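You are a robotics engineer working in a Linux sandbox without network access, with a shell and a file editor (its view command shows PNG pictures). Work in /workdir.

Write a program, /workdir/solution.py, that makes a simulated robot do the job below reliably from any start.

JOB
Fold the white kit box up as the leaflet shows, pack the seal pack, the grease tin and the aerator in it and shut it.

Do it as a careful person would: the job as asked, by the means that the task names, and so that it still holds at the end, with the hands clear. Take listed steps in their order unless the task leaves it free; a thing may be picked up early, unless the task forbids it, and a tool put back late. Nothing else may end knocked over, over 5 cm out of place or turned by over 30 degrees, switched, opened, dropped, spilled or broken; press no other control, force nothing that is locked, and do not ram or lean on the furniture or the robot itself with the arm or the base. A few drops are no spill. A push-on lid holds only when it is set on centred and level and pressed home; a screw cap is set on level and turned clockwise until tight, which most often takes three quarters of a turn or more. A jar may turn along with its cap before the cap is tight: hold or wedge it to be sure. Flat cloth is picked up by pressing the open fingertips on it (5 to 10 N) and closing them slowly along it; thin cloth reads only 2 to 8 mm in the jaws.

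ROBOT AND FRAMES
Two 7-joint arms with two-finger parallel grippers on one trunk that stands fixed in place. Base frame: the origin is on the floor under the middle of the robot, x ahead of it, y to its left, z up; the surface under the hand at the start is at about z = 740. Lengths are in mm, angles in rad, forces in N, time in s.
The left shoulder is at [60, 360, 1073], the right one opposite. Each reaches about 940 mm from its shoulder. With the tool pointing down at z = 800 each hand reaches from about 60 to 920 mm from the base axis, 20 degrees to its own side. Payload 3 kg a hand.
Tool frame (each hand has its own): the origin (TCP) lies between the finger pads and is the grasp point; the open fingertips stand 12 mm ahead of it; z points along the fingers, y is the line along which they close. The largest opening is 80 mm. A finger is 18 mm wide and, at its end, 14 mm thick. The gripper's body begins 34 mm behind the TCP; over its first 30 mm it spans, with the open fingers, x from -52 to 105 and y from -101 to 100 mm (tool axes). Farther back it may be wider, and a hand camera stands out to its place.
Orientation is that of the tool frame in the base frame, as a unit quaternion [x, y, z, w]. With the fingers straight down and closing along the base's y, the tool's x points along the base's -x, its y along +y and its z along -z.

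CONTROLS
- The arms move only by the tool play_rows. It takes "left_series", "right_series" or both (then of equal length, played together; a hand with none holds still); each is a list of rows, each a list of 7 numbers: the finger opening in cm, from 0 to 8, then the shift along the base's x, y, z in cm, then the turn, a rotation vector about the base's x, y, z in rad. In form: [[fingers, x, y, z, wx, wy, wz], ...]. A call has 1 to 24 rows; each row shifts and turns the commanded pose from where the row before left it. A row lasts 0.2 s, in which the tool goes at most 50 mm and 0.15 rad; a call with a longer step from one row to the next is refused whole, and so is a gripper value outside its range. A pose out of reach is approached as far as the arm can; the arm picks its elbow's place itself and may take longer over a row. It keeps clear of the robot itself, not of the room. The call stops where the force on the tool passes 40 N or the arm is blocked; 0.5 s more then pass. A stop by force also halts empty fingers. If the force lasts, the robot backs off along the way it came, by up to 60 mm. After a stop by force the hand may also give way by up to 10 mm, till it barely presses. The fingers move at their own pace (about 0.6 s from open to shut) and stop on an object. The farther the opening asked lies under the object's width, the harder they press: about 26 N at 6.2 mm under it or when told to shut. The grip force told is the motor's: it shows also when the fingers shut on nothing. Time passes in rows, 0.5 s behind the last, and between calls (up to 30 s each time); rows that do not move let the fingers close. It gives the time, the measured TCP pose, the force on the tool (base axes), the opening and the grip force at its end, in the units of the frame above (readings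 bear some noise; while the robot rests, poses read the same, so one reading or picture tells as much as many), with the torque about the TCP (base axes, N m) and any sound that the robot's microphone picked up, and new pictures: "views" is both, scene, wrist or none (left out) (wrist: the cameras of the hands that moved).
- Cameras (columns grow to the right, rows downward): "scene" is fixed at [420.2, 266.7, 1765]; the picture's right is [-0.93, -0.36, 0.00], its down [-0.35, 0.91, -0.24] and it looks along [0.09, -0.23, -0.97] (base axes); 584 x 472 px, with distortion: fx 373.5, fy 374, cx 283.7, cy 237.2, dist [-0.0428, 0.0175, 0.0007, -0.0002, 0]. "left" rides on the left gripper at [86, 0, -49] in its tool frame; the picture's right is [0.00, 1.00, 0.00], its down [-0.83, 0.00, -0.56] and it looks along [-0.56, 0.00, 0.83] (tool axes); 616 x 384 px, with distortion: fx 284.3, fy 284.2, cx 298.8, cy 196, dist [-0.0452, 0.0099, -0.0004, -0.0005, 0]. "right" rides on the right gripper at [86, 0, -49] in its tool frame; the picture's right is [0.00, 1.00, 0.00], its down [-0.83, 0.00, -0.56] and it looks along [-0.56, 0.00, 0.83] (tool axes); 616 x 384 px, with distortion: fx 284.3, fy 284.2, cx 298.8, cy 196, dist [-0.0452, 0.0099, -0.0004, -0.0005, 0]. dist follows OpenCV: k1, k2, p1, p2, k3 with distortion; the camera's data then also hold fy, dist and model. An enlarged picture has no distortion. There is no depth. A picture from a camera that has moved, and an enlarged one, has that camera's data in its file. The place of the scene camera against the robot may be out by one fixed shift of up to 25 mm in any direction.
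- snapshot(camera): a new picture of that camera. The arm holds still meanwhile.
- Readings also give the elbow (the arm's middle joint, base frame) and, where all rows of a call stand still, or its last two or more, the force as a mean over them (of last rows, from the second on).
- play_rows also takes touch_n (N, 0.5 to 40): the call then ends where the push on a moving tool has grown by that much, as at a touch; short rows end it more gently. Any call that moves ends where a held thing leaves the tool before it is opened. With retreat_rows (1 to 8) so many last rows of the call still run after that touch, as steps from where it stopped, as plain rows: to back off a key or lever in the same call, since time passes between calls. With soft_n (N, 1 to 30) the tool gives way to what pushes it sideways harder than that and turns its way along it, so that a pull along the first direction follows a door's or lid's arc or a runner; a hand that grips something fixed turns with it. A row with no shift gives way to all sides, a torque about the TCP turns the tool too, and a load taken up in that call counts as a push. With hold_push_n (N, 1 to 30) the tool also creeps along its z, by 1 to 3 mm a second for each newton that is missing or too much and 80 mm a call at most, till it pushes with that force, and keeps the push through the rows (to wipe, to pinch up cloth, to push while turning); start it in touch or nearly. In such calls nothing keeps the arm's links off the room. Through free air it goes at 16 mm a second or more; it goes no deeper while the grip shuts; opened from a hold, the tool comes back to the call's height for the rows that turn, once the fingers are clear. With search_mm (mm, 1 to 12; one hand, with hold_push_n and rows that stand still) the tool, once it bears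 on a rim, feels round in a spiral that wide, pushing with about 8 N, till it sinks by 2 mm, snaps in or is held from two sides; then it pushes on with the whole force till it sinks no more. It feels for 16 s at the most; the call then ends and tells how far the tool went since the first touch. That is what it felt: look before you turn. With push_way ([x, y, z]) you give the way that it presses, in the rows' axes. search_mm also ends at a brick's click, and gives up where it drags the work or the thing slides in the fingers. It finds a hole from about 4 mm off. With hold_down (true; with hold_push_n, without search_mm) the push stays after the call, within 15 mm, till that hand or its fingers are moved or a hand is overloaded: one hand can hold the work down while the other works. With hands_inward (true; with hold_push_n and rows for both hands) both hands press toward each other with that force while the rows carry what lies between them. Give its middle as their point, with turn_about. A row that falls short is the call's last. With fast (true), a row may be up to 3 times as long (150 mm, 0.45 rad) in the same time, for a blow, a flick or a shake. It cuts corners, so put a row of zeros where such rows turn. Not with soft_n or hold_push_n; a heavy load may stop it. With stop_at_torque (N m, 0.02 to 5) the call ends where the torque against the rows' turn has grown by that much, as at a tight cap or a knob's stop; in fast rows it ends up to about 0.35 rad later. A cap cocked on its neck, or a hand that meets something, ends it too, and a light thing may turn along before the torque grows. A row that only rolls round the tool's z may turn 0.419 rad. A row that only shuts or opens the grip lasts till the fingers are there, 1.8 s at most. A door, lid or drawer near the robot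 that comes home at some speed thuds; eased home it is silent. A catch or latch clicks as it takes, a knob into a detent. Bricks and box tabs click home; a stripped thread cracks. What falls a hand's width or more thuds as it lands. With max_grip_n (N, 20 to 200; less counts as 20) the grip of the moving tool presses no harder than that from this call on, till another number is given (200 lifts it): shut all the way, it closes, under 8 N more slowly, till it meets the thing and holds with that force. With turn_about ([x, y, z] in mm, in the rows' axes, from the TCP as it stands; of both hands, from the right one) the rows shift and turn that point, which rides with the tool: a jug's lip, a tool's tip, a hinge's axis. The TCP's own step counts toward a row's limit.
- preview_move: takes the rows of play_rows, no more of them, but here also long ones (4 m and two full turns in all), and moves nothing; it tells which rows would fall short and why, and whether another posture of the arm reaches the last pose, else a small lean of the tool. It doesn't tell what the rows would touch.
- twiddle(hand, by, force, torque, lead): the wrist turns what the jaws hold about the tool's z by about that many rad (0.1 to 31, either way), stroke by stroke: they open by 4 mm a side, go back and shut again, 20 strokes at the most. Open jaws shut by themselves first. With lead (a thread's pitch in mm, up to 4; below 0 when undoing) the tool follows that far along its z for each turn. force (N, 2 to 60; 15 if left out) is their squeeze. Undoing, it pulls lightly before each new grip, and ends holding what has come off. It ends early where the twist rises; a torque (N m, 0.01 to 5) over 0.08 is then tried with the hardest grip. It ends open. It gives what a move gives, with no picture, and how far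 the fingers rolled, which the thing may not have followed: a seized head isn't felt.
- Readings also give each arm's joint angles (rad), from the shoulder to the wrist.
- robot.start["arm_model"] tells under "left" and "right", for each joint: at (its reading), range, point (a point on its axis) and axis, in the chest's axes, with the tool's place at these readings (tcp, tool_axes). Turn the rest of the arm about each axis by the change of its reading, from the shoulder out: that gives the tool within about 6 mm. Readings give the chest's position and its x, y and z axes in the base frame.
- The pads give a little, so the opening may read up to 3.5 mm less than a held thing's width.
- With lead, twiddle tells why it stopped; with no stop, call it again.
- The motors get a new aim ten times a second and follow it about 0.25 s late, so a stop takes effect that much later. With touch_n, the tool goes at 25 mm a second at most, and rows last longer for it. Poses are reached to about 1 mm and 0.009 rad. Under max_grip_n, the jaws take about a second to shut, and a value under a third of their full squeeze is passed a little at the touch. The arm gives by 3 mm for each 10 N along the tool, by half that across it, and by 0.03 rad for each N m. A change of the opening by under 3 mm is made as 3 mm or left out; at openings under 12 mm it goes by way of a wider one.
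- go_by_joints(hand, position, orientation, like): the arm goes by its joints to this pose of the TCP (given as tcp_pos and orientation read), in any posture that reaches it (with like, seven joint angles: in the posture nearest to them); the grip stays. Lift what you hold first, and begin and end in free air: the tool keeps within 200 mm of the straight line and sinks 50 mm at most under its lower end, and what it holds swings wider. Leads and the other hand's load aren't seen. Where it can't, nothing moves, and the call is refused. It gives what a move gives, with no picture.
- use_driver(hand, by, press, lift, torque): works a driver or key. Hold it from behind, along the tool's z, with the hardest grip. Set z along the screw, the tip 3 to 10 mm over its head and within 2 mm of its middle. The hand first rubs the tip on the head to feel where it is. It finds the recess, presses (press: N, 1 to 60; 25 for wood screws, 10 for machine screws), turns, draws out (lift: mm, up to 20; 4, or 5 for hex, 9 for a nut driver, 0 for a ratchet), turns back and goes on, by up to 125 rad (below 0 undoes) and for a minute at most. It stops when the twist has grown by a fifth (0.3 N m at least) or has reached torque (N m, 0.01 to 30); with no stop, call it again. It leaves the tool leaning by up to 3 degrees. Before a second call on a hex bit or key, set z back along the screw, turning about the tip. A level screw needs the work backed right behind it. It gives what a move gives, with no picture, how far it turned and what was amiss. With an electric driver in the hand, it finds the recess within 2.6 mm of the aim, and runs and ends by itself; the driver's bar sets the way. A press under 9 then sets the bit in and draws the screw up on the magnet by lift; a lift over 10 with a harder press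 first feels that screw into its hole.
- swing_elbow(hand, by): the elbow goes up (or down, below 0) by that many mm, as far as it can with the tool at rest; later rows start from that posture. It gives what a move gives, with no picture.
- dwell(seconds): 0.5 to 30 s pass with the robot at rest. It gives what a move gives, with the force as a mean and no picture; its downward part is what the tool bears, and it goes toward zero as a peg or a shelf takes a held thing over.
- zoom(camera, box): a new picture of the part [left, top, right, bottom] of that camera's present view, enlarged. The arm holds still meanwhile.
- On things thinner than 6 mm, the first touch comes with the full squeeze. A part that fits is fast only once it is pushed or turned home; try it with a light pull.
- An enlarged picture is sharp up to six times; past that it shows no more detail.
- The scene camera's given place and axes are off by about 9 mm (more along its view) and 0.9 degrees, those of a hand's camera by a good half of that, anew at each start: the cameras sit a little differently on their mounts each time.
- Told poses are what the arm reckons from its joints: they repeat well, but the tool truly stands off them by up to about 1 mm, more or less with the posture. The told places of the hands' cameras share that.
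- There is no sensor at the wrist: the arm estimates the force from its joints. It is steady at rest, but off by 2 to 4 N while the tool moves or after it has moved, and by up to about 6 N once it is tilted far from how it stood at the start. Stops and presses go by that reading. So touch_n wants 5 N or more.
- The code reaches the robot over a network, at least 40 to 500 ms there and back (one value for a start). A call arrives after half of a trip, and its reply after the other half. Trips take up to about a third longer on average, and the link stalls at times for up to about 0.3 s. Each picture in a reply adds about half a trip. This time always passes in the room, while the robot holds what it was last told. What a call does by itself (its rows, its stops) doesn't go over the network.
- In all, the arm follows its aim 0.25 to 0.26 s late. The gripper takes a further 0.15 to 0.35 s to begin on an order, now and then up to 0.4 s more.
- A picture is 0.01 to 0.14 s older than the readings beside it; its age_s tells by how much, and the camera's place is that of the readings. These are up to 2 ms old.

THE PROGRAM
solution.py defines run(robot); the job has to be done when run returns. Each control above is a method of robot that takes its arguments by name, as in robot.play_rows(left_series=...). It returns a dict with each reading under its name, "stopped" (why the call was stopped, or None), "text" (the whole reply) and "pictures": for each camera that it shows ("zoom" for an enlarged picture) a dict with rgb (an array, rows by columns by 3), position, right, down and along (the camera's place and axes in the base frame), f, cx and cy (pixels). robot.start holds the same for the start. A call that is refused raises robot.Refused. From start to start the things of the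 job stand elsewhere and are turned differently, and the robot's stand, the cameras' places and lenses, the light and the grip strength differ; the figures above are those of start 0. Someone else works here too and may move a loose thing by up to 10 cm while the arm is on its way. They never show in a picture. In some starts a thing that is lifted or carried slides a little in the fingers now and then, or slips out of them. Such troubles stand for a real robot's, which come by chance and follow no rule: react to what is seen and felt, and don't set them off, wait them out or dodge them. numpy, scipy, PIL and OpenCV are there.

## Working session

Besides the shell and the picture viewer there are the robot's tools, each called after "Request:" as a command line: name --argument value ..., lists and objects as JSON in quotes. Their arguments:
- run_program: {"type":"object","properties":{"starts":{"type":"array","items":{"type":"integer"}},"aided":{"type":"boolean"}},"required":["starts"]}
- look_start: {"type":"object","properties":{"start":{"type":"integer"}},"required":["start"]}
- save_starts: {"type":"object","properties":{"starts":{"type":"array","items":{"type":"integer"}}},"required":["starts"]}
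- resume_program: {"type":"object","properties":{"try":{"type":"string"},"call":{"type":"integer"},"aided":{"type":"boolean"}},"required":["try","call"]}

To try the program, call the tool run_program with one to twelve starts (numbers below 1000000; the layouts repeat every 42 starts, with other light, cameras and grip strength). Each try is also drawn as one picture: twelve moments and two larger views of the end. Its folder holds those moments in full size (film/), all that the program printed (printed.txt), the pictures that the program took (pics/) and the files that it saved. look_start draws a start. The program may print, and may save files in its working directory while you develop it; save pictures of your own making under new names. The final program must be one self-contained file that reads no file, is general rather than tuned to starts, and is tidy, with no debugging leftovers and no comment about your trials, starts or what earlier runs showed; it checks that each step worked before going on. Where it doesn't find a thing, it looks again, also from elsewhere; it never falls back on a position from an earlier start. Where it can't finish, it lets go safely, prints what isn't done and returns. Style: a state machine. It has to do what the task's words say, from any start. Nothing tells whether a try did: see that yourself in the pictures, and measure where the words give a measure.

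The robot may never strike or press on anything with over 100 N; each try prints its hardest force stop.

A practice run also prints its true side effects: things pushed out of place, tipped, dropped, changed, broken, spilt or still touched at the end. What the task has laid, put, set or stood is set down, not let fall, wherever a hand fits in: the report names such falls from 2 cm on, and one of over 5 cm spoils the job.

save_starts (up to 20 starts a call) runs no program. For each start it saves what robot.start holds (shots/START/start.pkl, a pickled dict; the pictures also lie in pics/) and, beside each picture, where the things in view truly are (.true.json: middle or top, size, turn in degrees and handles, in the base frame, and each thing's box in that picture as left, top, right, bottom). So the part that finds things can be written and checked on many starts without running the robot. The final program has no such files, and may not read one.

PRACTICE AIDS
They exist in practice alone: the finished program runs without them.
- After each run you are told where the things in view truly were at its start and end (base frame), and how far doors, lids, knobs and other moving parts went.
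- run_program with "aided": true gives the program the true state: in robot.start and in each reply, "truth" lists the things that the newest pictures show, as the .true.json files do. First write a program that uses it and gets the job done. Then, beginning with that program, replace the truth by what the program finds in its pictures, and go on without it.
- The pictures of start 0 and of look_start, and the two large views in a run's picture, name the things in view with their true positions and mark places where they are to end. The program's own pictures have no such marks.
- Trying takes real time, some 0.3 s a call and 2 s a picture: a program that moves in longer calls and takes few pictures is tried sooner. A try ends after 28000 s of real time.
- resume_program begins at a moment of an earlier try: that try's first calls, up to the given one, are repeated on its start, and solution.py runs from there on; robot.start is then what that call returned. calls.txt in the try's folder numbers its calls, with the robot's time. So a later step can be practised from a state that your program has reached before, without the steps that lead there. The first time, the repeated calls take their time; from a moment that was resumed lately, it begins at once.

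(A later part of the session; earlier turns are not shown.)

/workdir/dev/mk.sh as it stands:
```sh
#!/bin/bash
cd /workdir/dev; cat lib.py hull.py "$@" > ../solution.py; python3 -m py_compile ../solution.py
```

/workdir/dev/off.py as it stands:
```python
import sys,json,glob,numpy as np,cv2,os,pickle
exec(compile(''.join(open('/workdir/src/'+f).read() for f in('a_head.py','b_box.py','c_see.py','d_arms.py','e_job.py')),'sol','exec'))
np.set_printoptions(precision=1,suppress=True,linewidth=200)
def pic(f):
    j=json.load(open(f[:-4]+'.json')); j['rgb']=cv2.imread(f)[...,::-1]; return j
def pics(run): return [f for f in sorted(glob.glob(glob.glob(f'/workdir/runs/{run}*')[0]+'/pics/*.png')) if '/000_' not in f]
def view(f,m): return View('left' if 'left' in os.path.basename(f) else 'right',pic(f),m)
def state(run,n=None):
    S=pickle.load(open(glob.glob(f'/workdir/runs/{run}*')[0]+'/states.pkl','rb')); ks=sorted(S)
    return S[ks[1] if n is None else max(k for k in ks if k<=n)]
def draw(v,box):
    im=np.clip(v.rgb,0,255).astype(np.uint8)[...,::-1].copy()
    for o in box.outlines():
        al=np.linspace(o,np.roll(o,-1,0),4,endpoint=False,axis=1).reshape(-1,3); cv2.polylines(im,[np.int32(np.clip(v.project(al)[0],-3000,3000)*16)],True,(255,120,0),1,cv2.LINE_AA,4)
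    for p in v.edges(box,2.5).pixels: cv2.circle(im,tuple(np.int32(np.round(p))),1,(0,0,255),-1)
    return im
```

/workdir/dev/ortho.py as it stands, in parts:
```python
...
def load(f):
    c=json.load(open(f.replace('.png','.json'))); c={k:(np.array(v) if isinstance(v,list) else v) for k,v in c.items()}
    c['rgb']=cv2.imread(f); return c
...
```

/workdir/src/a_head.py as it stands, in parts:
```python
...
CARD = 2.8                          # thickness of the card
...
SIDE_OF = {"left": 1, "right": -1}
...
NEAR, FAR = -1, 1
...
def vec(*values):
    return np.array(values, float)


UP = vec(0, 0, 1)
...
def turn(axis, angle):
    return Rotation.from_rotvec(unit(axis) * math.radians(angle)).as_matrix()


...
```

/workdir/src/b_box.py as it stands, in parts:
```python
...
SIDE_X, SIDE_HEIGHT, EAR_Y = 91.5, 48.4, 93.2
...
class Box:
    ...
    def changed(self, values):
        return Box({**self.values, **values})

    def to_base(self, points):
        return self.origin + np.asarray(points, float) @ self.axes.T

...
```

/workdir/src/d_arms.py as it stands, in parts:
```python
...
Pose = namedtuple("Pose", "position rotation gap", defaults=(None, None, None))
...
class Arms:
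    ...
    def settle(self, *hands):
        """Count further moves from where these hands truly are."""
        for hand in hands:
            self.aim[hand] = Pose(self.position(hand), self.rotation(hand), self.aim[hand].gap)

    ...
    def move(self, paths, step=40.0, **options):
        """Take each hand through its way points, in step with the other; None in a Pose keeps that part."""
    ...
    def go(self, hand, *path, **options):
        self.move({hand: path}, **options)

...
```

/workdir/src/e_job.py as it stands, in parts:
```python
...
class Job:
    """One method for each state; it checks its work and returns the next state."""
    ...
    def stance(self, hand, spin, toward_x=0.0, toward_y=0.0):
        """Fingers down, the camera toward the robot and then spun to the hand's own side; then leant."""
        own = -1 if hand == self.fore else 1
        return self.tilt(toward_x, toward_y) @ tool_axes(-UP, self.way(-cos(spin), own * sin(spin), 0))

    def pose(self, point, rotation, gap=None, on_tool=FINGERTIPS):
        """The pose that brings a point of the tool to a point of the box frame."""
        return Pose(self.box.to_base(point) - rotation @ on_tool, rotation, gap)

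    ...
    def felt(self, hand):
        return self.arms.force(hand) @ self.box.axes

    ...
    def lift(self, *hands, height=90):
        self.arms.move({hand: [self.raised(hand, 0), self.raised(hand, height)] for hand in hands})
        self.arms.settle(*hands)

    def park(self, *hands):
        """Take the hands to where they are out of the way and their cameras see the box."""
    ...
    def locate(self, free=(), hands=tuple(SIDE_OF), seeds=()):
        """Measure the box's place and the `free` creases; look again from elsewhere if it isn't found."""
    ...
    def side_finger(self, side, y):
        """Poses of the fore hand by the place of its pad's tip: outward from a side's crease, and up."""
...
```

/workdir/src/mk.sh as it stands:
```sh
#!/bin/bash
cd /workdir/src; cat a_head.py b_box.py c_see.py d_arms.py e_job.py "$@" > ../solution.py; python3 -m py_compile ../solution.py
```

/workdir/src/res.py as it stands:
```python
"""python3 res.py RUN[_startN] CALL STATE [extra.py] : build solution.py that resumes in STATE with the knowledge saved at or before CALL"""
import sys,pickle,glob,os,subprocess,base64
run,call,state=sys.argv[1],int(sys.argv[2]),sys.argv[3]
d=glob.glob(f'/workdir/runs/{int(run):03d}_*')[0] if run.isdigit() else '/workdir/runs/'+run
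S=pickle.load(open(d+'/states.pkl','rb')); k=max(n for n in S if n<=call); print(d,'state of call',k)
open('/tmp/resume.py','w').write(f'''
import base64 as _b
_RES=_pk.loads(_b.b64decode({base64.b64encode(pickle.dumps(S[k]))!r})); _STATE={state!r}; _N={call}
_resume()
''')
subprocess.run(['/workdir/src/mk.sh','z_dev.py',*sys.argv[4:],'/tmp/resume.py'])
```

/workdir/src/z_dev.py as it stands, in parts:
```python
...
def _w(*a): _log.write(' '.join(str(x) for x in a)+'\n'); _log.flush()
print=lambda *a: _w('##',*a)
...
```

View /workdir/m0.png

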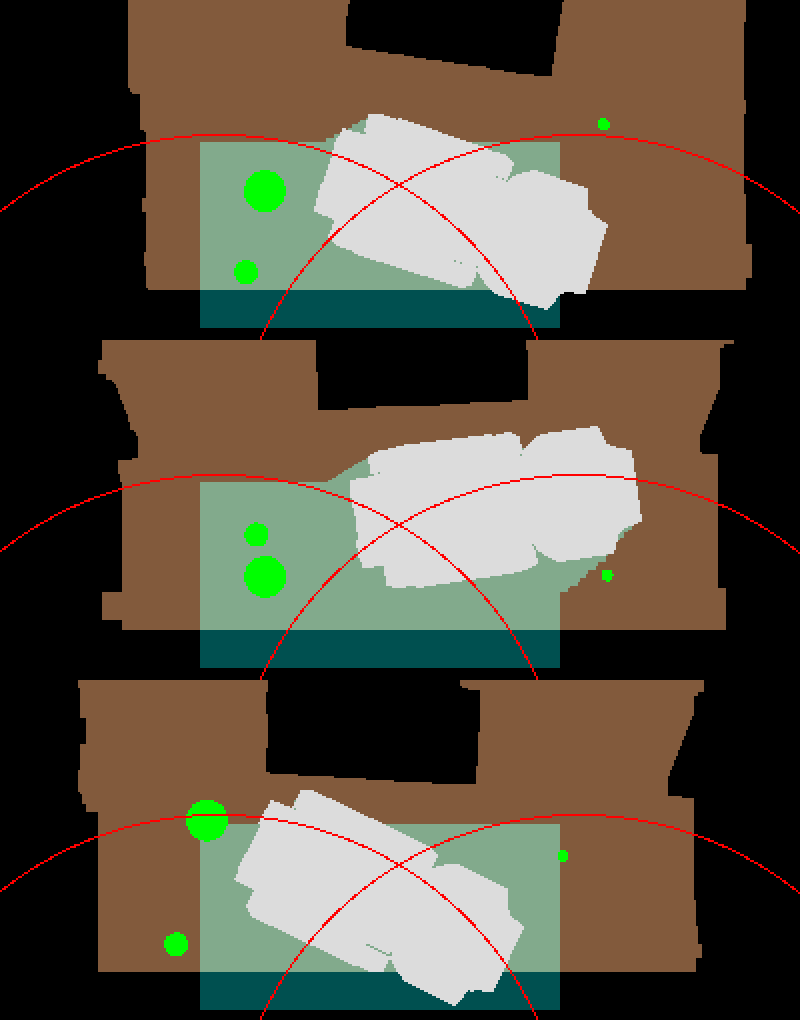

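```bash
cd /workdir; python3 lg.py 84 -n 50 -s sides -w 150 | tail -62; python3 lg.py 84 -n 45 -c 4; python3 lg.py 84 -n 45,51 -s place -g 'LOC|bring|press' -w 150
```

```text
122 fold_over<sides:1023 F[-1 2 1] A[-7 1 31]
123 fold_over<sides:1025 F[-1 0 0] A[-7 1 30]
124 fold_over<sides:1030 F[10 2 6] A[-7 1 31] lfe=-3 ls=138 lbe=-3
125 fold_over<sides:1031 F[7 0 6] A[-7 1 31] lfe=-12 ls=142 lbe=-12
126 fold_over<sides:1032 F[-1 0 1] A[-7 1 30] lfe=-1 ls=84 lbe=-1
127 let_up<sides:961 F[0 2 -1] A[-7 2 30]
128 park<let_up:747 F[1 2 0] A[-7 1 30]
129 lift<let_up:736 F[-1 1 0] A[1 0 -2]
>> sides at 129 clock 172.8
130 park<take_stock:747 F[0 -1 1] A[0 -1 -2]
= LOCATE x=572.2 y=83.9 yaw=178.4 side+=83.3 side-=-0.1 sup 454 0.99 err [-0.1 0.9] 0.6
133 hold_down<sides:954 F[0 0 1] A[0 -1 -2]
135 hold_down<sides:956 F[0 0 -1] A[-1 1 -2]
136 hold_down<sides:957 F[0 0 -1] A[-7 1 22]
137 press_with<hold_down:762 F[0 0 -1] A[-3 -1 25]
138 press_with<hold_down:762 F[0 0 -1] A[-2 0 27]
139 press_with<sides:762 F[-1 0 -1] A[1 0 26]
140 press_with<sides:762 F[0 0 -1] A[5 -1 25]
141 break_crease<sides:995 F[0 0 -1] A[4 0 28]
142 break_crease<sides:998 F[-3 -1 9] A[5 -1 27]
143 break_crease<sides:1001 F[-1 0 1] A[0 1 2] STOP row 3 (left hand): F 40 N
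## sides: row 3 (left hand): F 40 N
144 let_go:1513 F[0 0 2] A[-1 1 3]
145 draw_back<let_go:1218 F[0 0 2] A[1 -1 -2]
146 let_go:1513 F[1 -1 2] A[1 -1 -1]
147 draw_back<let_go:1218 F[0 1 0] A[1 0 -2]
148 let_go:1517 F[0 1 0] A[1 -2 -2]
149 let_go:1517 F[1 1 1] A[1 -2 -1]
150 let_go:1518 F[0 0 -1] A[1 -1 -1]
>> sides at 150 clock 201.2
151 park<take_stock:747 F[0 -1 0] A[2 0 0]
152 park<take_stock:749 F[-1 1 1] A[2 0 -1]
153 park<take_stock:749 F[0 0 1] A[1 -1 -2]
= LOCATE x=572.2 y=83.5 yaw=178.4 side+=83.2 side-=-0.2 sup 450 0.98 err [-0.2 0.5] 0.6
156 hold_down<sides:954 F[0 0 1] A[2 1 0]
158 hold_down<sides:956 F[0 1 0] A[0 0 -1]
159 hold_down<sides:957 F[0 0 0] A[-7 1 26]
160 press_with<hold_down:762 F[0 0 0] A[-2 -1 25]
161 press_with<hold_down:762 F[0 1 0] A[-2 -1 27]
162 press_with<sides:762 F[0 0 0] A[2 -2 26]
163 press_with<sides:762 F[0 0 0] A[4 1 28]
164 break_crease<sides:995 F[-2 0 0] A[4 1 28]
165 break_crease<sides:998 F[-2 2 7] A[3 1 28]
166 break_crease<sides:1001 F[-5 0 10] A[4 1 27]
167 break_crease<sides:1001 F[-10 -1 11] A[5 1 27]
168 break_crease<sides:1001 F[-16 -3 13] A[5 1 27]
169 break_crease<sides:1007 F[-11 -1 -2] A[6 1 26] box@574,83,745/178/1 rs=7 lid=2
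170 break_crease<sides:1007 F[-15 -2 -2] A[9 0 24] box@577,82,750/178/3 rs=12 lid=4
171 break_crease<sides:1007 F[-18 -5 7] A[11 0 23] box@579,81,742/177/0 rs=40 lid=0
172 break_crease<sides:1014 F[-18 -5 7] A[11 0 23]
173 break_crease<sides:1015 F[0 0 0] A[8 0 26] rs=18
174 fold_over<sides:1023 F[0 1 0] A[9 1 25]
175 fold_over<sides:1025 F[0 0 0] A[9 0 24]
176 fold_over<sides:1030 F[-6 0 10] A[10 0 24] rfe=-2 rs=137 rbe=-2
177 fold_over<sides:1031 F[-4 1 8] A[9 0 24] rfe=-8 rs=140 rbe=-8
178 fold_over<sides:1032 F[0 0 1] A[9 0 24] rfe=-1 rs=82 rbe=-1
179 let_up<sides:961 F[0 1 0] A[9 1 24]
180 park<let_up:747 F[-2 1 -1] A[9 1 25]
181 lift<let_up:736 F[-1 1 0] A[1 1 -3] box@575,81,742/177/0
>> sides at 181 clock 254.5
182 park<take_stock:747 F[0 1 0] A[1 -1 -2]
= LOCATE x=575.5 y=82.3 yaw=177.0 side+=83.1 side-=81.8 sup 430 0.99 err [-0.4 1.3] -0.0
== 084_start45 OK place*2 front_wall*2 shut*4 tuck_wings*2
90 press_blank<take_stock:921 F[0 1 0] A[-1 0 2]
91 press_blank<take_stock:922 F[0 -1 2] A[-1 1 5]
92 bring_home<take_stock:941 F[1 1 3] A[0 0 4]
93 lift<take_stock:736 F[1 0 -1] A[0 0 2]
## place: the box did not get to its working place
256 pinch<lock_inner_wall:1159 F[-1 2 2]g28.3 A[1 -5 6]g2.7 iw=60
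257 pinch<lock_inner_wall:1160 F[-1 2 3]g28.3 A[0 -5 8]g2.7
258 pinch<lock_inner_wall:1159 F[0 3 0]g25.0 A[1 -4 2]g2.7 fw=88 wt=81 iw=81 ls=88 STOP row 1 (left hand): the held thing left the tool
259 pinch<lock_inner_wall:1159 F[0 1 0]g25.0 A[0 -1 4]g2.7 STOP row 1 (left hand): the held thing left the tool
## front_wall: row 1 (left hand): the held thing left the tool
== 084_start45 OK place*2 front_wall*2 shut*4 tuck_wings*2
= LOCATE x=599.9 y=180.5 yaw=149.8 sup 399 0.95 err [0.4 0.3] 0.2
42 press_blank<take_stock:919 F[0 -2 -1] A[0 -1 2]
44 press_blank<take_stock:921 F[0 0 0] A[0 -1 2]
45 press_blank<take_stock:922 F[0 0 3] A[1 0 7]
46 bring_home<take_stock:941 F[0 -1 3] A[-1 0 9] box@584,110,741/164/0
= LOCATE x=583.9 y=110.0 yaw=164.0 sup 416 0.97 err [0.4 0.9] -0.0
52 press_blank<take_stock:919 F[0 0 0] A[1 1 1]
54 press_blank<take_stock:921 F[1 0 0] A[0 -1 3]
55 press_blank<take_stock:922 F[0 -1 4] A[-1 1 5]
56 bring_home<take_stock:941 F[2 -2 3] A[-2 -1 8] box@573,87,741/172/0
= LOCATE x=572.8 y=87.9 yaw=171.5 sup 422 0.97 err [0.3 0.8] 0.5
61 press_blank<take_stock:919 F[1 -1 0] A[1 0 2]
63 press_blank<take_stock:921 F[-1 -1 1] A[1 0 2]
64 press_blank<take_stock:922 F[0 -1 3] A[0 1 6]
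65 bring_home<take_stock:941 F[0 -2 3] A[0 -1 7] box@568,84,741/175/0
= LOCATE x=568.2 y=84.4 yaw=174.8 sup 410 0.96 err [-0.1 0.4] 0.2
70 press_blank<take_stock:919 F[0 1 0] A[1 0 2]
72 press_blank<take_stock:921 F[0 -1 -1] A[0 0 2]
73 press_blank<take_stock:922 F[0 0 1] A[-1 0 5]
74 bring_home<take_stock:941 F[0 -2 9] A[-2 -1 8]
= LOCATE x=566.3 y=83.6 yaw=176.6 sup 411 0.96 err [-0.2 0.6] 0.4
79 press_blank<take_stock:919 F[1 -1 -1] A[0 0 1]
81 press_blank<take_stock:921 F[0 0 1] A[0 -1 3]
82 press_blank<take_stock:922 F[0 -1 2] A[0 0 5]
83 bring_home<take_stock:941 F[1 0 1] A[0 2 4] box@564,84,741/177/0
= LOCATE x=563.5 y=84.5 yaw=177.3 sup 410 0.96 err [0.5 0.5] -0.3
88 press_blank<take_stock:919 F[1 -1 0] A[1 0 2]
90 press_blank<take_stock:921 F[0 1 0] A[-1 0 2]
91 press_blank<take_stock:922 F[0 -1 2] A[-1 1 5]
92 bring_home<take_stock:941 F[1 1 3] A[0 0 4]
= LOCATE x=561.8 y=84.8 yaw=178.0 sup 403 0.96 err [0.3 0.8] -0.0
== 084_start51 FAIL place*2 shut*8 tuck_flap*3
= LOCATE x=665.3 y=47.8 yaw=142.5 sup 444 0.99 err [0.4 -0.6] 0.5
42 press_blank<take_stock:919 F[1 -2 1] A[1 1 2]
44 press_blank<take_stock:921 F[2 -1 -1] A[1 1 2]
45 press_blank<take_stock:922 F[-1 -1 6] A[1 3 7]
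46 bring_home<take_stock:941 F[4 -1 6] A[-1 1 8] box@618,73,741/158/0
= LOCATE x=617.0 y=73.2 yaw=157.7 sup 390 0.87 err [1.1 -0.2] 0.3
51 press_blank<take_stock:919 F[1 0 0] A[0 0 2]
53 press_blank<take_stock:921 F[1 0 -1] A[1 0 2]
54 press_blank<take_stock:922 F[-1 -1 7] A[-1 1 7]
55 bring_home<take_stock:941 F[4 0 6] A[-2 2 7] box@589,80,741/167/0
= LOCATE x=588.1 y=80.6 yaw=167.2 sup 416 0.94 err [1. 0.4] -0.2
60 press_blank<take_stock:919 F[0 -1 0] A[0 1 1]
62 press_blank<take_stock:921 F[-1 -1 0] A[0 0 2]
63 press_blank<take_stock:922 F[1 0 6] A[0 2 6]
64 bring_home<take_stock:941 F[3 -2 7] A[-2 2 7] box@573,82,741/173/0
= LOCATE x=572.4 y=82.9 yaw=172.2 sup 439 0.97 err [0.7 0.8] 0.8
70 press_blank<take_stock:919 F[1 -1 -1] A[1 1 1]
72 press_blank<take_stock:921 F[2 -1 -1] A[1 1 1]
73 press_blank<take_stock:922 F[-1 -2 7] A[0 2 5]
74 bring_home<take_stock:941 F[2 -1 4] A[-2 1 8] box@566,83,741/175/0
= LOCATE x=565.1 y=84.0 yaw=174.9 sup 438 0.96 err [0.9 0.9] 0.1
79 press_blank<take_stock:919 F[3 -2 0] A[-1 1 1]
81 press_blank<take_stock:921 F[2 -1 1] A[0 1 2]
82 press_blank<take_stock:922 F[2 0 2] A[0 2 4]
83 bring_home<take_stock:941 F[1 -1 6] A[-1 2 5] box@562,84,741/177/0
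= LOCATE x=560.6 y=85.1 yaw=176.4 sup 434 0.96 err [1.5 1.] 0.6
88 press_blank<take_stock:919 F[2 -1 0] A[0 1 1]
90 press_blank<take_stock:921 F[3 -1 -1] A[0 1 2]
91 press_blank<take_stock:922 F[1 -2 4] A[1 1 4]
92 bring_home<take_stock:941 F[2 -1 4] A[0 1 3] box@558,84,741/178/0
= LOCATE x=556.8 y=84.5 yaw=177.5 sup 437 0.96 err [1.2 0.4] 0.5
104 press_blank<take_stock:919 F[1 -2 -1] A[-1 1 0]
106 press_blank<take_stock:921 F[1 -1 1] A[0 1 0]
107 press_blank<take_stock:922 F[1 0 6] A[1 0 4]
108 bring_home<take_stock:941 F[2 -1 4] A[-2 2 4]
= LOCATE x=556.5 y=85.5 yaw=178.2 sup 435 0.96 err [0.6 1.5] -0.2
```

```bash
cd /workdir; grep -n "^>>" runs/084_start51/log.txt | head -8; cat > /tmp/x1.py <<'E'
def exp(s):
    def trial(yf,ya,depth,step,twist):
        s.park(*SIDE_OF); s.locate(); b0=s.box
        def over(height):
            return {hand: [s.pose((0, y, CARD + height), s.stance(hand, 90), 80)] for hand, y in ((s.fore, yf), (s.aft, ya))}
        s.arms.move(over(100)); s.arms.move(over(14)); s.arms.settle(*SIDE_OF); s.arms.move(over(-depth),step=4)
        aim=s.arms.aim; c=b0.to_base((0,85,0)); sw=turn(UP,twist); sh=vec(-twist*1.5,0,0)
        s.arms.move({h:[Pose(c+sh+sw@(aim[h].position-c),sw@aim[h].rotation)] for h in SIDE_OF},step=step)
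        f=[s.felt(h)[2] for h in (s.fore,s.aft)]
        s.lift(*SIDE_OF); s.park(*SIDE_OF); s.locate()
        _w('## trial',yf,ya,depth,step,'F',np.array(f),'twist ratio %.2f'%((s.box['yaw']-b0['yaw'])/twist),'shift ratio %.2f'%((s.box.to_base((0,85,0))-c)[0]/sh[0]))
    trial(-50,240,2.6,8,15); trial(-120,300,2.6,8,15); trial(-120,300,5,8,-15); trial(-120,300,5,20,15);trial(-120,300,5,3,-15); trial(-120,300,8,8,15); trial(-170,345,4,8,-15)
Job.exp=exp
E
cd src; python3 res.py 084_start51 40 exp /tmp/x1.py; sed -n 36,44p ../runs/084_start51/calls.txt | cut -c1-150
```

```text
1:>> survey at 0 clock 0.0
7:>> clear at 12 clock 10.6
21:>> clear at 25 clock 31.5
35:>> clear at 38 clock 48.3
36:>> place at 38 clock 48.3
88:>> place at 100 clock 121.5
98:>> sides at 112 clock 132.3
126:>> sides at 141 clock 183.0
/workdir/runs/084_start51 state of call 38
36 45.9 s play_rows
37 46.9 s play_rows
38 48.3 s play_rows
39 50.9 s play_rows
40 51.0 s snapshot
41 51.1 s snapshot
42 52.9 s play_rows
43 52.9 s snapshot
44 54.4 s play_rows
```

Request:
resume_program --try "084_start51" --call 38 --aided true

```text
start 51: the program ran to its end; ended at 144 s after 78 calls; force stops 0; side effects: none; picture: runs/085_start51/film.png
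truly, at the start (base frame, mm): white kit box middle [666.0, 48.0, 741.0], turned 143.0 degrees; seal pack middle [528.0, 422.0, 750.0], turned -104.0 degrees; white kit box inside top [665.0, 46.0, 743.0], turned 143.0 degrees; grease tin middle [656.0, 389.0, 750.0], turned 40.0 degrees; aerator middle [609.0, -474.0, 749.0], turned -110.0 degrees; white kit box lid middle [523.0, -140.0, 741.0], turned to 0.0 degrees (shut 90.0, open 0.0); white kit box left lid wing middle [605.0, -207.0, 741.0], turned to 0.0 degrees (shut 90.0, open 0.0); white kit box lid flap middle [456.0, -229.0, 741.0], turned to 0.0 degrees (shut 90.0, open 0.0); white kit box back wall middle [593.0, -49.0, 741.0], turned to -0.0 degrees (shut 90.0, open 0.0); white kit box left back ear middle [685.0, -118.0, 741.0], turned to 0.0 degrees (shut 90.0, open 0.0); white kit box right lid wing middle [437.0, -79.0, 741.0], turned to 0.0 degrees (shut 90.0, open 0.0); white kit box right front ear middle [648.0, 215.0, 741.0], turned to -0.0 degrees (shut 90.0, open 0.0); white kit box right side middle [574.0, 118.0, 741.0], turned to 0.0 degrees (shut 90.0, open 0.0); white kit box right back ear middle [501.0, 22.0, 741.0], turned to 0.0 degrees (shut 90.0, open 0.0); white kit box left side middle [758.0, -22.0, 741.0], turned to 0.0 degrees (shut 90.0, open 0.0); white kit box front wall middle [739.0, 144.0, 741.0], turned to -0.0 degrees (shut 90.0, open 0.0)
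truly, at the end (base frame, mm): white kit box middle [649.0, 58.0, 742.0], turned 149.0 degrees; seal pack middle [527.0, 460.0, 750.0], turned -104.0 degrees; white kit box inside top [649.0, 56.0, 743.0], turned 149.0 degrees; grease tin middle [657.0, 436.0, 750.0], turned 40.0 degrees; aerator middle [609.0, -474.0, 749.0], turned -110.0 degrees; white kit box lid flap middle [472.0, -241.0, 741.0], turned to 0.0 degrees (shut 90.0, open 0.0); white kit box inner wall middle [739.0, 208.0, 742.0], turned to 0.1 degrees (shut 90.0, open 0.0); white kit box wall top middle [725.0, 185.0, 742.0], turned to -0.1 degrees (shut 90.0, open 0.0); white kit box right front ear middle [613.0, 222.0, 742.0], turned to 0.0 degrees (shut 90.0, open 0.0); white kit box front wall middle [711.0, 162.0, 742.0], turned to 0.0 degrees (shut 90.0, open 0.0); white kit box lid middle [529.0, -145.0, 741.0], turned to 0.0 degrees (shut 90.0, open 0.0); white kit box left lid wing middle [618.0, -202.0, 742.0], turned to 0.1 degrees (shut 90.0, open 0.0); white kit box right lid wing middle [436.0, -94.0, 742.0], turned to 0.2 degrees (shut 90.0, open 0.0); white kit box right side middle [550.0, 117.0, 742.0], turned to 0.0 degrees (shut 90.0, open 0.0); white kit box left front ear middle [811.0, 104.0, 742.0], turned to 0.0 degrees (shut 90.0, open 0.0); white kit box back wall middle [588.0, -46.0, 741.0], turned to 0.0 degrees (shut 90.0, open 0.0)
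truly, parts that move: white kit box lid turns from 90 (shut) to 0 (open) degrees: 0 at the start, 0 to 0 on the way, 0 at the end; white kit box left lid wing turns from 90 (shut) to 0 (open) degrees: 0 at the start, 0 to 0.1 on the way, 0.1 at the end; white kit box lid flap turns from 90 (shut) to 0 (open) degrees: 0 at the start, 0 to 0.1 on the way, 0 at the end; white kit box back wall turns from 90 (shut) to 0 (open) degrees: -0 at the start, -0 to -0 on the way, 0 at the end; white kit box left back ear turns from 90 (shut) to 0 (open) degrees: 0 at the start, 0 to 0 on the way, 0 at the end; white kit box right lid wing turns from 90 (shut) to 0 (open) degrees: 0 at the start, 0 to 0.2 on the way, 0.2 at the end; white kit box right front ear turns from 90 (shut) to 0 (open) degrees: -0 at the start, -0 to -0 on the way, 0 at the end; white kit box right side turns from 90 (shut) to 0 (open) degrees: 0 at the start, 0 to 0 on the way, 0 at the end
```

```bash
cd /workdir; grep -h -E "^##|STOP|reach" runs/085*/log.txt | cut -c1-200
```

```text
## trial -50 240 2.6 8 F [4.1 4.9] twist ratio 0.50 shift ratio 0.61
## trial -120 300 2.6 8 F [5.3 9.7] twist ratio 0.57 shift ratio 0.61
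## trial -120 300 5 8 F [12.1  9.7] twist ratio 0.60 shift ratio 0.80
## trial -120 300 5 20 F [ 5.5 13. ] twist ratio 0.64 shift ratio 0.76
## trial -120 300 5 3 F [10.7 11.2] twist ratio 0.74 shift ratio 0.83
## trial -120 300 8 8 F [10.7 16. ] twist ratio 0.76 shift ratio 0.87
## trial -170 345 4 8 F [11.8  8.7] twist ratio 0.70 shift ratio 0.84
## The box is folded, packed and shut.
```

```bash
cd /workdir; cat > /tmp/x1.py <<'E'
def exp(s):
    side=NEAR; arms=s.arms; hand=s.fore
    s.box=s.box.changed({'x':572.2,'y':83.9,'yaw':178.4})
    at,now=s.side_finger(side,78)
    arms.aim[hand]=at(SIDE_HEIGHT+5,-2.5)
    for r in np.arange(SIDE_HEIGHT+4,SIDE_HEIGHT-7,-1.0):
        arms.go(hand,at(r,-3.5),step=3); _w('## r %.1f'%r,np.array(now()),s.felt(hand),s.felt(s.aft))
Job.exp=exp
E
cd src; python3 res.py 084_start50 142 exp /tmp/x1.py; cd ..; grep -h -B3 "break_crease.*STOP" runs/0[67]*/log.txt | cut -c1-170
```

```text
/workdir/runs/084_start50 state of call 129
91 press_with<sides:719 F[-1 -1 0]g79.6 A[3 -2 26]g80.0   
92 break_crease<<genexpr>:926 F[-1 1 0]g79.6 A[1 -2 29]g80.0   
93 break_crease<<genexpr>:929 F[-0 -2 7]g80.0 A[1 -1 29]g80.0   
94 break_crease<<genexpr>:932 F[1 0 -0]g79.6 A[2 1 3]g80.0  STOP stopped in row 3 (left hand): the force on the tool passed its limit at 40 N (the readings are from after
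--
128 press_with<sides:762 F[-0 -1 -1]g79.6 A[6 -2 28]g80.0   
129 break_crease<sides:964 F[1 0 2]g79.6 A[5 -1 29]g80.0   
130 break_crease<sides:967 F[-1 -1 6]g79.6 A[4 -2 28]g80.0   
131 break_crease<sides:970 F[1 0 -0]g79.6 A[0 -0 2]g80.0  STOP stopped in row 3 (left hand): the force on the tool passed its limit at 40 N (the readings are from after t
--
150 press_with<sides:762 F[0 -0 1]g79.6 A[4 -1 28]g80.0   
151 break_crease<sides:964 F[-0 -1 1]g79.6 A[4 -2 28]g80.0   
152 break_crease<sides:967 F[-2 -4 7]g80.0 A[4 -1 28]g80.0   
153 break_crease<sides:970 F[1 -0 1]g79.6 A[1 2 1]g80.0  STOP stopped in row 3 (left hand): the force on the tool passed its limit at 44 N (the readings are from after th
--
138 press_with<sides:762 F[-0 -0 -0]g79.6 A[5 -3 26]g79.6   
139 break_crease<sides:964 F[-2 -1 -1]g79.6 A[5 -3 26]g79.6   
140 break_crease<sides:967 F[-3 -3 8]g79.9 A[6 -3 26]g79.6   
141 break_crease<sides:970 F[-3 -2 -1]g79.6 A[-0 1 1]g79.6  STOP stopped in row 3 (right hand): the force on the tool passed its limit at 40 N (the readings are from afte
--
160 press_with<sides:762 F[-2 -1 -1]g79.6 A[4 -1 25]g79.9   
161 break_crease<sides:964 F[-2 -3 -1]g79.6 A[6 -1 25]g79.6   
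162 break_crease<sides:967 F[-2 -3 9]g79.6 A[5 -0 26]g79.6   
163 break_crease<sides:970 F[-2 -1 1]g79.6 A[1 -1 1]g79.6  STOP stopped in row 3 (right hand): the force on the tool passed its limit at 40 N (the readings are from after
```

Request:
resume_program --try "084_start50" --call 142 --aided true

```text
start 50: the program ran to its end; ended at 198 s after 11 calls; force stops 0; side effects: kit box is still touched; kit box lid is still touched; kit box right side is still touched; picture: runs/086_start50/film.png
truly, at the start (base frame, mm): white kit box middle [627.0, 99.0, 741.0], turned 170.0 degrees; seal pack middle [445.0, 217.0, 750.0], turned -24.0 degrees; white kit box inside top [626.0, 97.0, 743.0], turned 170.0 degrees; grease tin middle [629.0, 377.0, 750.0], turned 158.0 degrees; aerator middle [710.0, -383.0, 749.0], turned 116.0 degrees; white kit box inner wall middle [658.0, 271.0, 741.0], turned to 0.0 degrees (shut 90.0, open 0.0); white kit box right front ear middle [535.0, 240.0, 741.0], turned to -0.0 degrees (shut 90.0, open 0.0); white kit box wall top middle [653.0, 245.0, 741.0], turned to -0.0 degrees (shut 90.0, open 0.0); white kit box lid flap middle [564.0, -243.0, 741.0], turned to 0.0 degrees (shut 90.0, open 0.0); white kit box lid middle [584.0, -133.0, 741.0], turned to 0.0 degrees (shut 90.0, open 0.0); white kit box right lid wing middle [479.0, -118.0, 741.0], turned to 0.0 degrees (shut 90.0, open 0.0); white kit box front wall middle [648.0, 218.0, 741.0], turned to -0.0 degrees (shut 90.0, open 0.0); white kit box left lid wing middle [688.0, -156.0, 741.0], turned to 0.0 degrees (shut 90.0, open 0.0); white kit box back wall middle [605.0, -20.0, 741.0], turned to -0.0 degrees (shut 90.0, open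 0.0); white kit box right back ear middle [491.0, 2.0, 741.0], turned to 0.0 degrees (shut 90.0, open 0.0); white kit box left front ear middle [762.0, 199.0, 741.0], turned to -0.0 degrees (shut 90.0, open 0.0)
truly, at the end (base frame, mm): white kit box middle [572.0, 83.0, 742.0], turned 179.0 degrees; seal pack middle [482.0, 459.0, 750.0], turned -24.0 degrees; white kit box inside top [572.0, 82.0, 743.0], turned 179.0 degrees; grease tin middle [629.0, 438.0, 750.0], turned 158.0 degrees; white kit box right back ear middle [454.0, -34.0, 742.0], turned to 0.0 degrees (shut 90.0, open 0.0); white kit box back wall middle [569.0, -37.0, 741.0], turned to -0.0 degrees (shut 90.0, open 0.0); white kit box lid middle [566.0, -153.0, 741.0], turned to 0.0 degrees (shut 90.0, open 0.0); white kit box right side middle [456.0, 86.0, 741.0], turned to 0.0 degrees (shut 90.0, open 0.0); white kit box left back ear middle [664.0, -39.0, 765.0], turned to -1.0 degrees (shut 90.0, open 0.0); white kit box left lid wing middle [672.0, -159.0, 742.0], turned to 0.1 degrees (shut 90.0, open 0.0); white kit box right lid wing middle [460.0, -153.0, 742.0], turned to 0.1 degrees (shut 90.0, open 0.0); white kit box left side middle [666.0, 81.0, 766.0], turned to 83.6 degrees (shut 90.0, open 0.0); white kit box right front ear middle [460.0, 209.0, 742.0], turned to 0.2 degrees (shut 90.0, open 0.0); white kit box front wall middle [575.0, 204.0, 742.0], turned to 0.1 degrees (shut 90.0, open 0.0); white kit box wall top middle [576.0, 231.0, 742.0], turned to 0.0 degrees (shut 90.0, open 0.0); white kit box inner wall middle [576.0, 258.0, 742.0], turned to -0.0 degrees (shut 90.0, open 0.0)
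truly, parts that move: white kit box inner wall turns from 90 (shut) to 0 (open) degrees: 0 at the start, 0 to 0 on the way, -0 at the end; white kit box right front ear turns from 90 (shut) to 0 (open) degrees: -0 at the start, -0 to 0.2 on the way, 0.2 at the end; white kit box wall top turns from 90 (shut) to 0 (open) degrees: -0 at the start, -0 to -0 on the way, 0 at the end; white kit box lid flap turns from 90 (shut) to 0 (open) degrees: 0 at the start, 0 to 0 on the way, 0 at the end; white kit box lid turns from 90 (shut) to 0 (open) degrees: 0 at the start, 0 to 4.5 on the way, 0 at the end; white kit box right lid wing turns from 90 (shut) to 0 (open) degrees: 0 at the start, 0 to 0.1 on the way, 0.1 at the end; white kit box front wall turns from 90 (shut) to 0 (open) degrees: -0 at the start, -0 to 0.1 on the way, 0.1 at the end; white kit box left lid wing turns from 90 (shut) to 0 (open) degrees: 0 at the start, 0 to 0.1 on the way, 0.1 at the end
```

```bash
cd /workdir; grep -h -E "^##|STOP|reach" runs/086*/log.txt | cut -c1-200
```

```text
## r 52.4 [54.2  0.3] [-4.1 -1.6 10.3] [ 4.7 -0.5 26.9]
## r 51.4 [54.2  0.2] [-8.  -2.4 11.2] [ 4.9 -0.5 26.9]
## r 50.4 [54.2  0.2] [-9.4 -1.1 11.7] [ 5.1 -0.5 26.7]
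## r 49.4 [51.4 -0.1] [-7.5 -0.5 10.5] [ 4.9 -0.7 26.6]
## r 48.4 [51.4 -0.1] [-9.3 -2.1 11.2] [ 5.  -0.6 26.8]
## r 47.4 [51.4 -0.1] [-10.7  -0.6  11.3] [ 5.  -0.5 26.8]
## r 46.4 [49.1 -0. ] [-9.6 -0.2 10.4] [ 4.9 -0.6 26.8]
## r 45.4 [49.1 -0. ] [-10.9  -0.2  10.8] [ 5.1 -0.5 26.7]
## r 44.4 [47.3 -0.1] [-9.5 -0.2 11.6] [ 4.6 -0.3 27.5]
## r 43.4 [47.2 -0.1] [-10.4   0.4  12. ] [ 5.1 -0.6 26.7]
## r 42.4 [47.2 -0. ] [-13.5  -0.2  12.7] [ 5.1 -0.6 26.6]
## The box is folded, packed and shut.
```

```bash
cd /workdir; for d in runs/084*; do echo -n "${d: -2}:$(grep -c '^>> sides' $d/log.txt) "; done; echo; python3 lg.py 84 -n 42,44,46,48 -s sides -g 'break_crease|LOC' -w 120 | awk '!/ break_crease<sides:(995|1014)/' | head -90
```

```text
42:4 43:0 44:3 45:4 46:4 48:4 49:4 50:5 51:3 52:4 53:4 55:4 
== 084_start42 OK shut*4 tuck_wings*2
= LOCATE x=591.8 y=83.3 yaw=178.4 side+=0.8 side-=0.6 sup 456 0.96 err [1.2 1.3] -0.4
90 break_crease<sides:998 F[0 -1 5] A[-6 1 29]
91 break_crease<sides:1001 F[6 1 4] A[-6 1 30]
92 break_crease<sides:1001 F[13 2 2] A[-7 1 30]
93 break_crease<sides:1007 F[13 2 -1] A[-8 0 30] box@591,83,745/179/1 lid=3 bw=-2 ls=10
94 break_crease<sides:1007 F[16 1 -1] A[-8 0 30] box@590,83,751/179/3 lid=5 ls=16
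95 break_crease<sides:1007 F[2 1 1] A[-7 0 30] box@590,84,742/179/0 lid=0 bw=0 ls=14
96 break_crease<sides:1015 F[1 1 2] A[-7 0 29]
= LOCATE x=589.9 y=83.8 yaw=179.2 side+=13.6 side-=0.5 sup 451 0.96 err [1.1 0.8] -0.2
112 break_crease<sides:998 F[1 -1 5] A[-7 0 29]
113 break_crease<sides:1001 F[7 1 5] A[-7 0 29]
114 break_crease<sides:1001 F[10 2 4] A[-7 0 30]
115 break_crease<sides:1001 F[15 3 3] A[-7 0 30]
116 break_crease<sides:1007 F[9 3 2] A[-7 0 30] ls=26
117 break_crease<sides:1007 F[12 3 2] A[-8 0 31] ls=38
118 break_crease<sides:1007 F[9 1 4] A[-7 0 29] ls=59
120 break_crease<sides:1015 F[2 2 2] A[-7 0 29] ls=30
= LOCATE x=588.8 y=83.7 yaw=179.4 side+=82.7 side-=0.4 sup 436 0.95 err [1.2 0.7] -0.4
141 break_crease<sides:998 F[0 1 3] A[3 -1 28]
142 break_crease<sides:1001 F[-7 0 6] A[3 -1 27]
143 break_crease<sides:1001 F[-12 0 7] A[4 -1 27]
144 break_crease<sides:1007 F[-10 1 -1] A[4 -1 27] lid=2 rs=7 bw=-2
145 break_crease<sides:1007 F[-13 -1 -1] A[6 -2 27] box@593,82,752/179/4 lid=5 rs=12
146 break_crease<sides:1007 F[-15 -1 7] A[8 -2 26] box@594,82,742/178/0 lid=0 rs=44 bw=0
148 break_crease<sides:1015 F[0 1 1] A[7 -2 27] rs=21
= LOCATE x=589.8 y=83.2 yaw=178.6 side+=82.5 side-=82.6 sup 365 0.84 err [1.2 0.2] -0.6
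== 084_start44 FAIL shut*7 tuck_wings*2
= LOCATE x=560.2 y=85.1 yaw=179.6 side+=-0.2 side-=-1.2 sup 432 0.97 err [-0.2 2.1] -0.6
91 break_crease<sides:998 F[-4 -3 5] A[-5 0 29]
92 break_crease<sides:1001 F[4 -3 3] A[-5 0 29]
93 break_crease<sides:1001 F[10 0 1] A[-6 0 29]
94 break_crease<sides:1001 F[14 0 0] A[-6 0 29]
95 break_crease<sides:1001 F[15 -1 0] A[-6 0 29]
96 break_crease<sides:1007 F[15 -2 -3] A[-8 0 30] box@558,84,744/-180/0 lid=2 ls=11
97 break_crease<sides:1007 F[16 -1 0] A[-8 0 30] ls=23
98 break_crease<sides:1007 F[12 -5 4] A[-7 0 29] box@557,84,741/-180/0 lid=0 ls=48
100 break_crease<sides:1015 F[1 -1 0] A[-7 0 29] ls=23
= LOCATE x=558.2 y=84.8 yaw=180.2 side+=82.6 side-=-0.7 sup 411 0.97 err [-0.2 1.8] -0.2
121 break_crease<sides:998 F[0 -2 1] A[5 -1 28]
122 break_crease<sides:1001 F[-7 -3 6] A[5 -1 28]
123 break_crease<sides:1001 F[-12 -3 8] A[6 -2 27]
124 break_crease<sides:1007 F[-8 0 -3] A[6 -1 27] box@558,83,744/-180/1 rs=7 bw=-2 lid=2
125 break_crease<sides:1007 F[-13 -1 -3] A[8 -1 26] box@561,82,751/180/3 rs=12 lid=5
126 break_crease<sides:1007 F[-12 -4 5] A[10 -1 26] box@563,82,742/179/0 rs=44 bw=0 lid=0
128 break_crease<sides:1015 F[1 -1 1] A[9 -2 27] rs=21
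= LOCATE x=559.5 y=83.9 yaw=179.3 side+=82.4 side-=83.6 sup 323 0.82 err [-0.4 1.9] -0.3
== 084_start46 OK shut*4 tuck_wings*2
= LOCATE x=554.4 y=85.2 yaw=182.1 side+=0.2 side-=-0.1 sup 416 0.91 err [-0.4 0.2] -0.1
88 break_crease<sides:998 F[-1 -3 8] A[-4 0 27]
89 break_crease<sides:1001 F[8 -2 5] A[-4 1 27]
90 break_crease<sides:1001 F[14 1 3] A[-5 1 28]
91 break_crease<sides:1007 F[12 3 -5] A[-5 0 27] box@552,86,746/-177/1 lid=3 ls=10 bw=-2
92 break_crease<sides:1007 F[15 0 -3] A[-7 0 28] box@551,86,752/-177/3 lid=5 ls=17
93 break_crease<sides:1007 F[2 -1 0] A[-6 -1 27] box@550,86,742/-177/0 lid=0 ls=11 bw=0
94 break_crease<sides:1015 F[2 -1 0] A[-7 -1 28]
= LOCATE x=551.5 y=85.5 yaw=182.8 side+=10.7 side-=-0.0 sup 421 0.92 err [-0.5 -0.5] 0.2
110 break_crease<sides:998 F[-1 -1 8] A[-4 -1 28]
111 break_crease<sides:1001 F[8 1 7] A[-5 0 28]
112 break_crease<sides:1001 F[11 1 6] A[-5 0 29]
113 break_crease<sides:1001 F[15 2 4] A[-5 0 29]
114 break_crease<sides:1007 F[10 1 -2] A[-5 0 29] ls=23
115 break_crease<sides:1007 F[12 0 -1] A[-6 0 30] ls=34
116 break_crease<sides:1007 F[10 -2 3] A[-5 0 29] ls=56
118 break_crease<sides:1015 F[1 0 2] A[-5 0 28] ls=29
= LOCATE x=550.4 y=85.6 yaw=183.0 side+=82.7 side-=-0.3 sup 399 0.92 err [-0.4 -0.4] -0.0
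139 break_crease<sides:998 F[2 -1 6] A[6 -1 27]
140 break_crease<sides:1001 F[-6 -2 9] A[7 -2 27]
141 break_crease<sides:1001 F[-10 -3 11] A[7 -1 27]
142 break_crease<sides:1001 F[-13 -3 12] A[7 -2 27]
143 break_crease<sides:1007 F[-10 -2 -2] A[7 -1 27] box@551,85,745/-177/1 lid=2 rs=8
144 break_crease<sides:1007 F[-16 -1 -3] A[9 0 26] box@554,84,751/-178/3 lid=5 rs=13
145 break_crease<sides:1007 F[-15 -4 6] A[10 0 25] box@555,84,742/-178/0 lid=0 rs=44
147 break_crease<sides:1015 F[2 1 2] A[9 0 27] rs=20
= LOCATE x=551.7 y=83.8 yaw=182.0 side+=82.6 side-=83.4 sup 350 0.87 err [-0.7 -0.2] 0.0
== 084_start48 OK shut*4 tuck_wings*2
= LOCATE x=517.3 y=87.6 yaw=182.0 side+=-0.4 side-=-0.2 sup 428 0.95 err [0.7 -0.4] -0.0
73 break_crease<sides:998 F[-2 1 7] A[-4 1 28]
74 break_crease<sides:1001 F[5 0 6] A[-4 1 27]
75 break_crease<sides:1001 F[10 1 4] A[-5 1 28]
76 break_crease<sides:1001 F[13 1 3] A[-5 1 28]
77 break_crease<sides:1007 F[11 0 -2] A[-6 1 28] box@516,88,745/-177/1 lid=2 bw=-2 ls=9
78 break_crease<sides:1007 F[15 0 -1] A[-7 1 29] box@514,88,750/-177/3 lid=4 ls=16
79 break_crease<sides:1007 F[1 -1 1] A[-7 1 29] box@513,88,742/-177/0 lid=0 bw=0
80 break_crease<sides:1015 F[0 1 2] A[-7 1 29]
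= LOCATE x=513.6 y=88.2 yaw=182.9 side+=16.0 side-=0.1 sup 424 0.95 err [0.4 0.2] 0.1
= LOCATE x=513.7 y=87.6 yaw=182.9 side+=83.1 side-=0.1 sup 412 0.97 err [0.2 0.6] 0.1
115 break_crease<sides:998 F[0 -1 2] A[5 -1 28]
116 break_crease<sides:1001 F[-7 -1 7] A[6 -1 27]
117 break_crease<sides:1001 F[-12 -1 8] A[6 -1 28]
```

```bash
cd /workdir; python3 lg.py 78 -n 22 -s pack -g 'SIGHT|>>|##|@' -w 150| tail -16; cat > /tmp/e7.py <<'E'
exec(open('/workdir/dev/off.py').read())
run='078_start22'; C=open(f'/workdir/runs/{run}/calls.txt').read().split('\n'); P=pics(run)
ims=[]
for n in (346,348,368,370,378,266,268,298,300):
    k=sum('snapshot' in c for c in C[:n])-1
    im=cv2.imread(P[k]); ims.append(cv2.resize(im[120:330,170:430],None,fx=1.5,fy=1.5,interpolation=cv2.INTER_CUBIC))
cv2.imwrite('/workdir/m0.png',np.vstack([np.hstack(ims[i:i+3]) for i in (0,3,6)]))
E
python3 /tmp/e7.py; python3 - <<'E'
import json,glob
f=glob.glob('/workdir/shots/0/pics/*scene*true.json')[0]
for t in json.load(open(f)) if isinstance(json.load(open(f)),list) else json.load(open(f)).get('things',[]):
    if 'box' not in t['name']: print({k:v for k,v in t.items() if k!='box'})
E
```

```text
= SIGHT aerator 0.2 [729.6 -415.1] err [-1.4 -1.1] None
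= SIGHT aerator 0.8 [729.1 -415.9] err [-1.9 -1.9] None
352 carry<pack:1355 F[0 0 -1]g13.8 A[0 -1 -1] aerator@768,-365,750/85/180 STOP row 9 (right hand): the held thing left the tool
## pack: row 9 (right hand): the held thing left the tool
>> pack at 360 clock 651.6
= SIGHT aerator 94.5 [764.2 -365.1] err [-3.8 -0.1] None
## pack: the aerator has been moved
>> pack at 374 clock 675.7
= SIGHT aerator 2.5 [766.5 -365.9] err [-1.5 -0.9] None
= SIGHT aerator 0.3 [766.2 -366.] err [-1.8 -1.] None
= SIGHT aerator 0.9 [766.2 -366.9] err [-1.8 -1.9] None
389 carry<pack:1355 F[0 1 0]g23.0 A[2 1 0] aerator@580,-122,812/103/180
390 carry<pack:1358 F[1 1 0]g23.0 A[1 1 0] aerator@580,-122,769/103/180
391 carry<pack:1359 F[-1 0 2]g23.0 A[2 1 0] aerator@580,-122,753/104/180
= SIGHT aerator 3.0 [579.5 -121.9] err [-0.5 0.1] None
>> pack at 395 clock 709.3
{'name': 'seal pack', 'centre': [565.0, 465.0, 750.0], 'size': [70.0, 45.0, 20.0], 'yaw': 175.0, 'tilt': 0, 'foot_top_z': [740.0, 760.0]}
{'name': 'grease tin', 'centre': [727.0, 253.0, 750.0], 'size': [48.0, 48.0, 20.0], 'yaw': 86.0, 'tilt': 0, 'foot_top_z': [740.0, 760.0]}
{'name': 'aerator', 'centre': [536.0, -171.0, 749.0], 'size': [24.0, 24.0, 19.0], 'yaw': -81.0, 'tilt': 0, 'foot_top_z': [740.0, 759.0]}
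```

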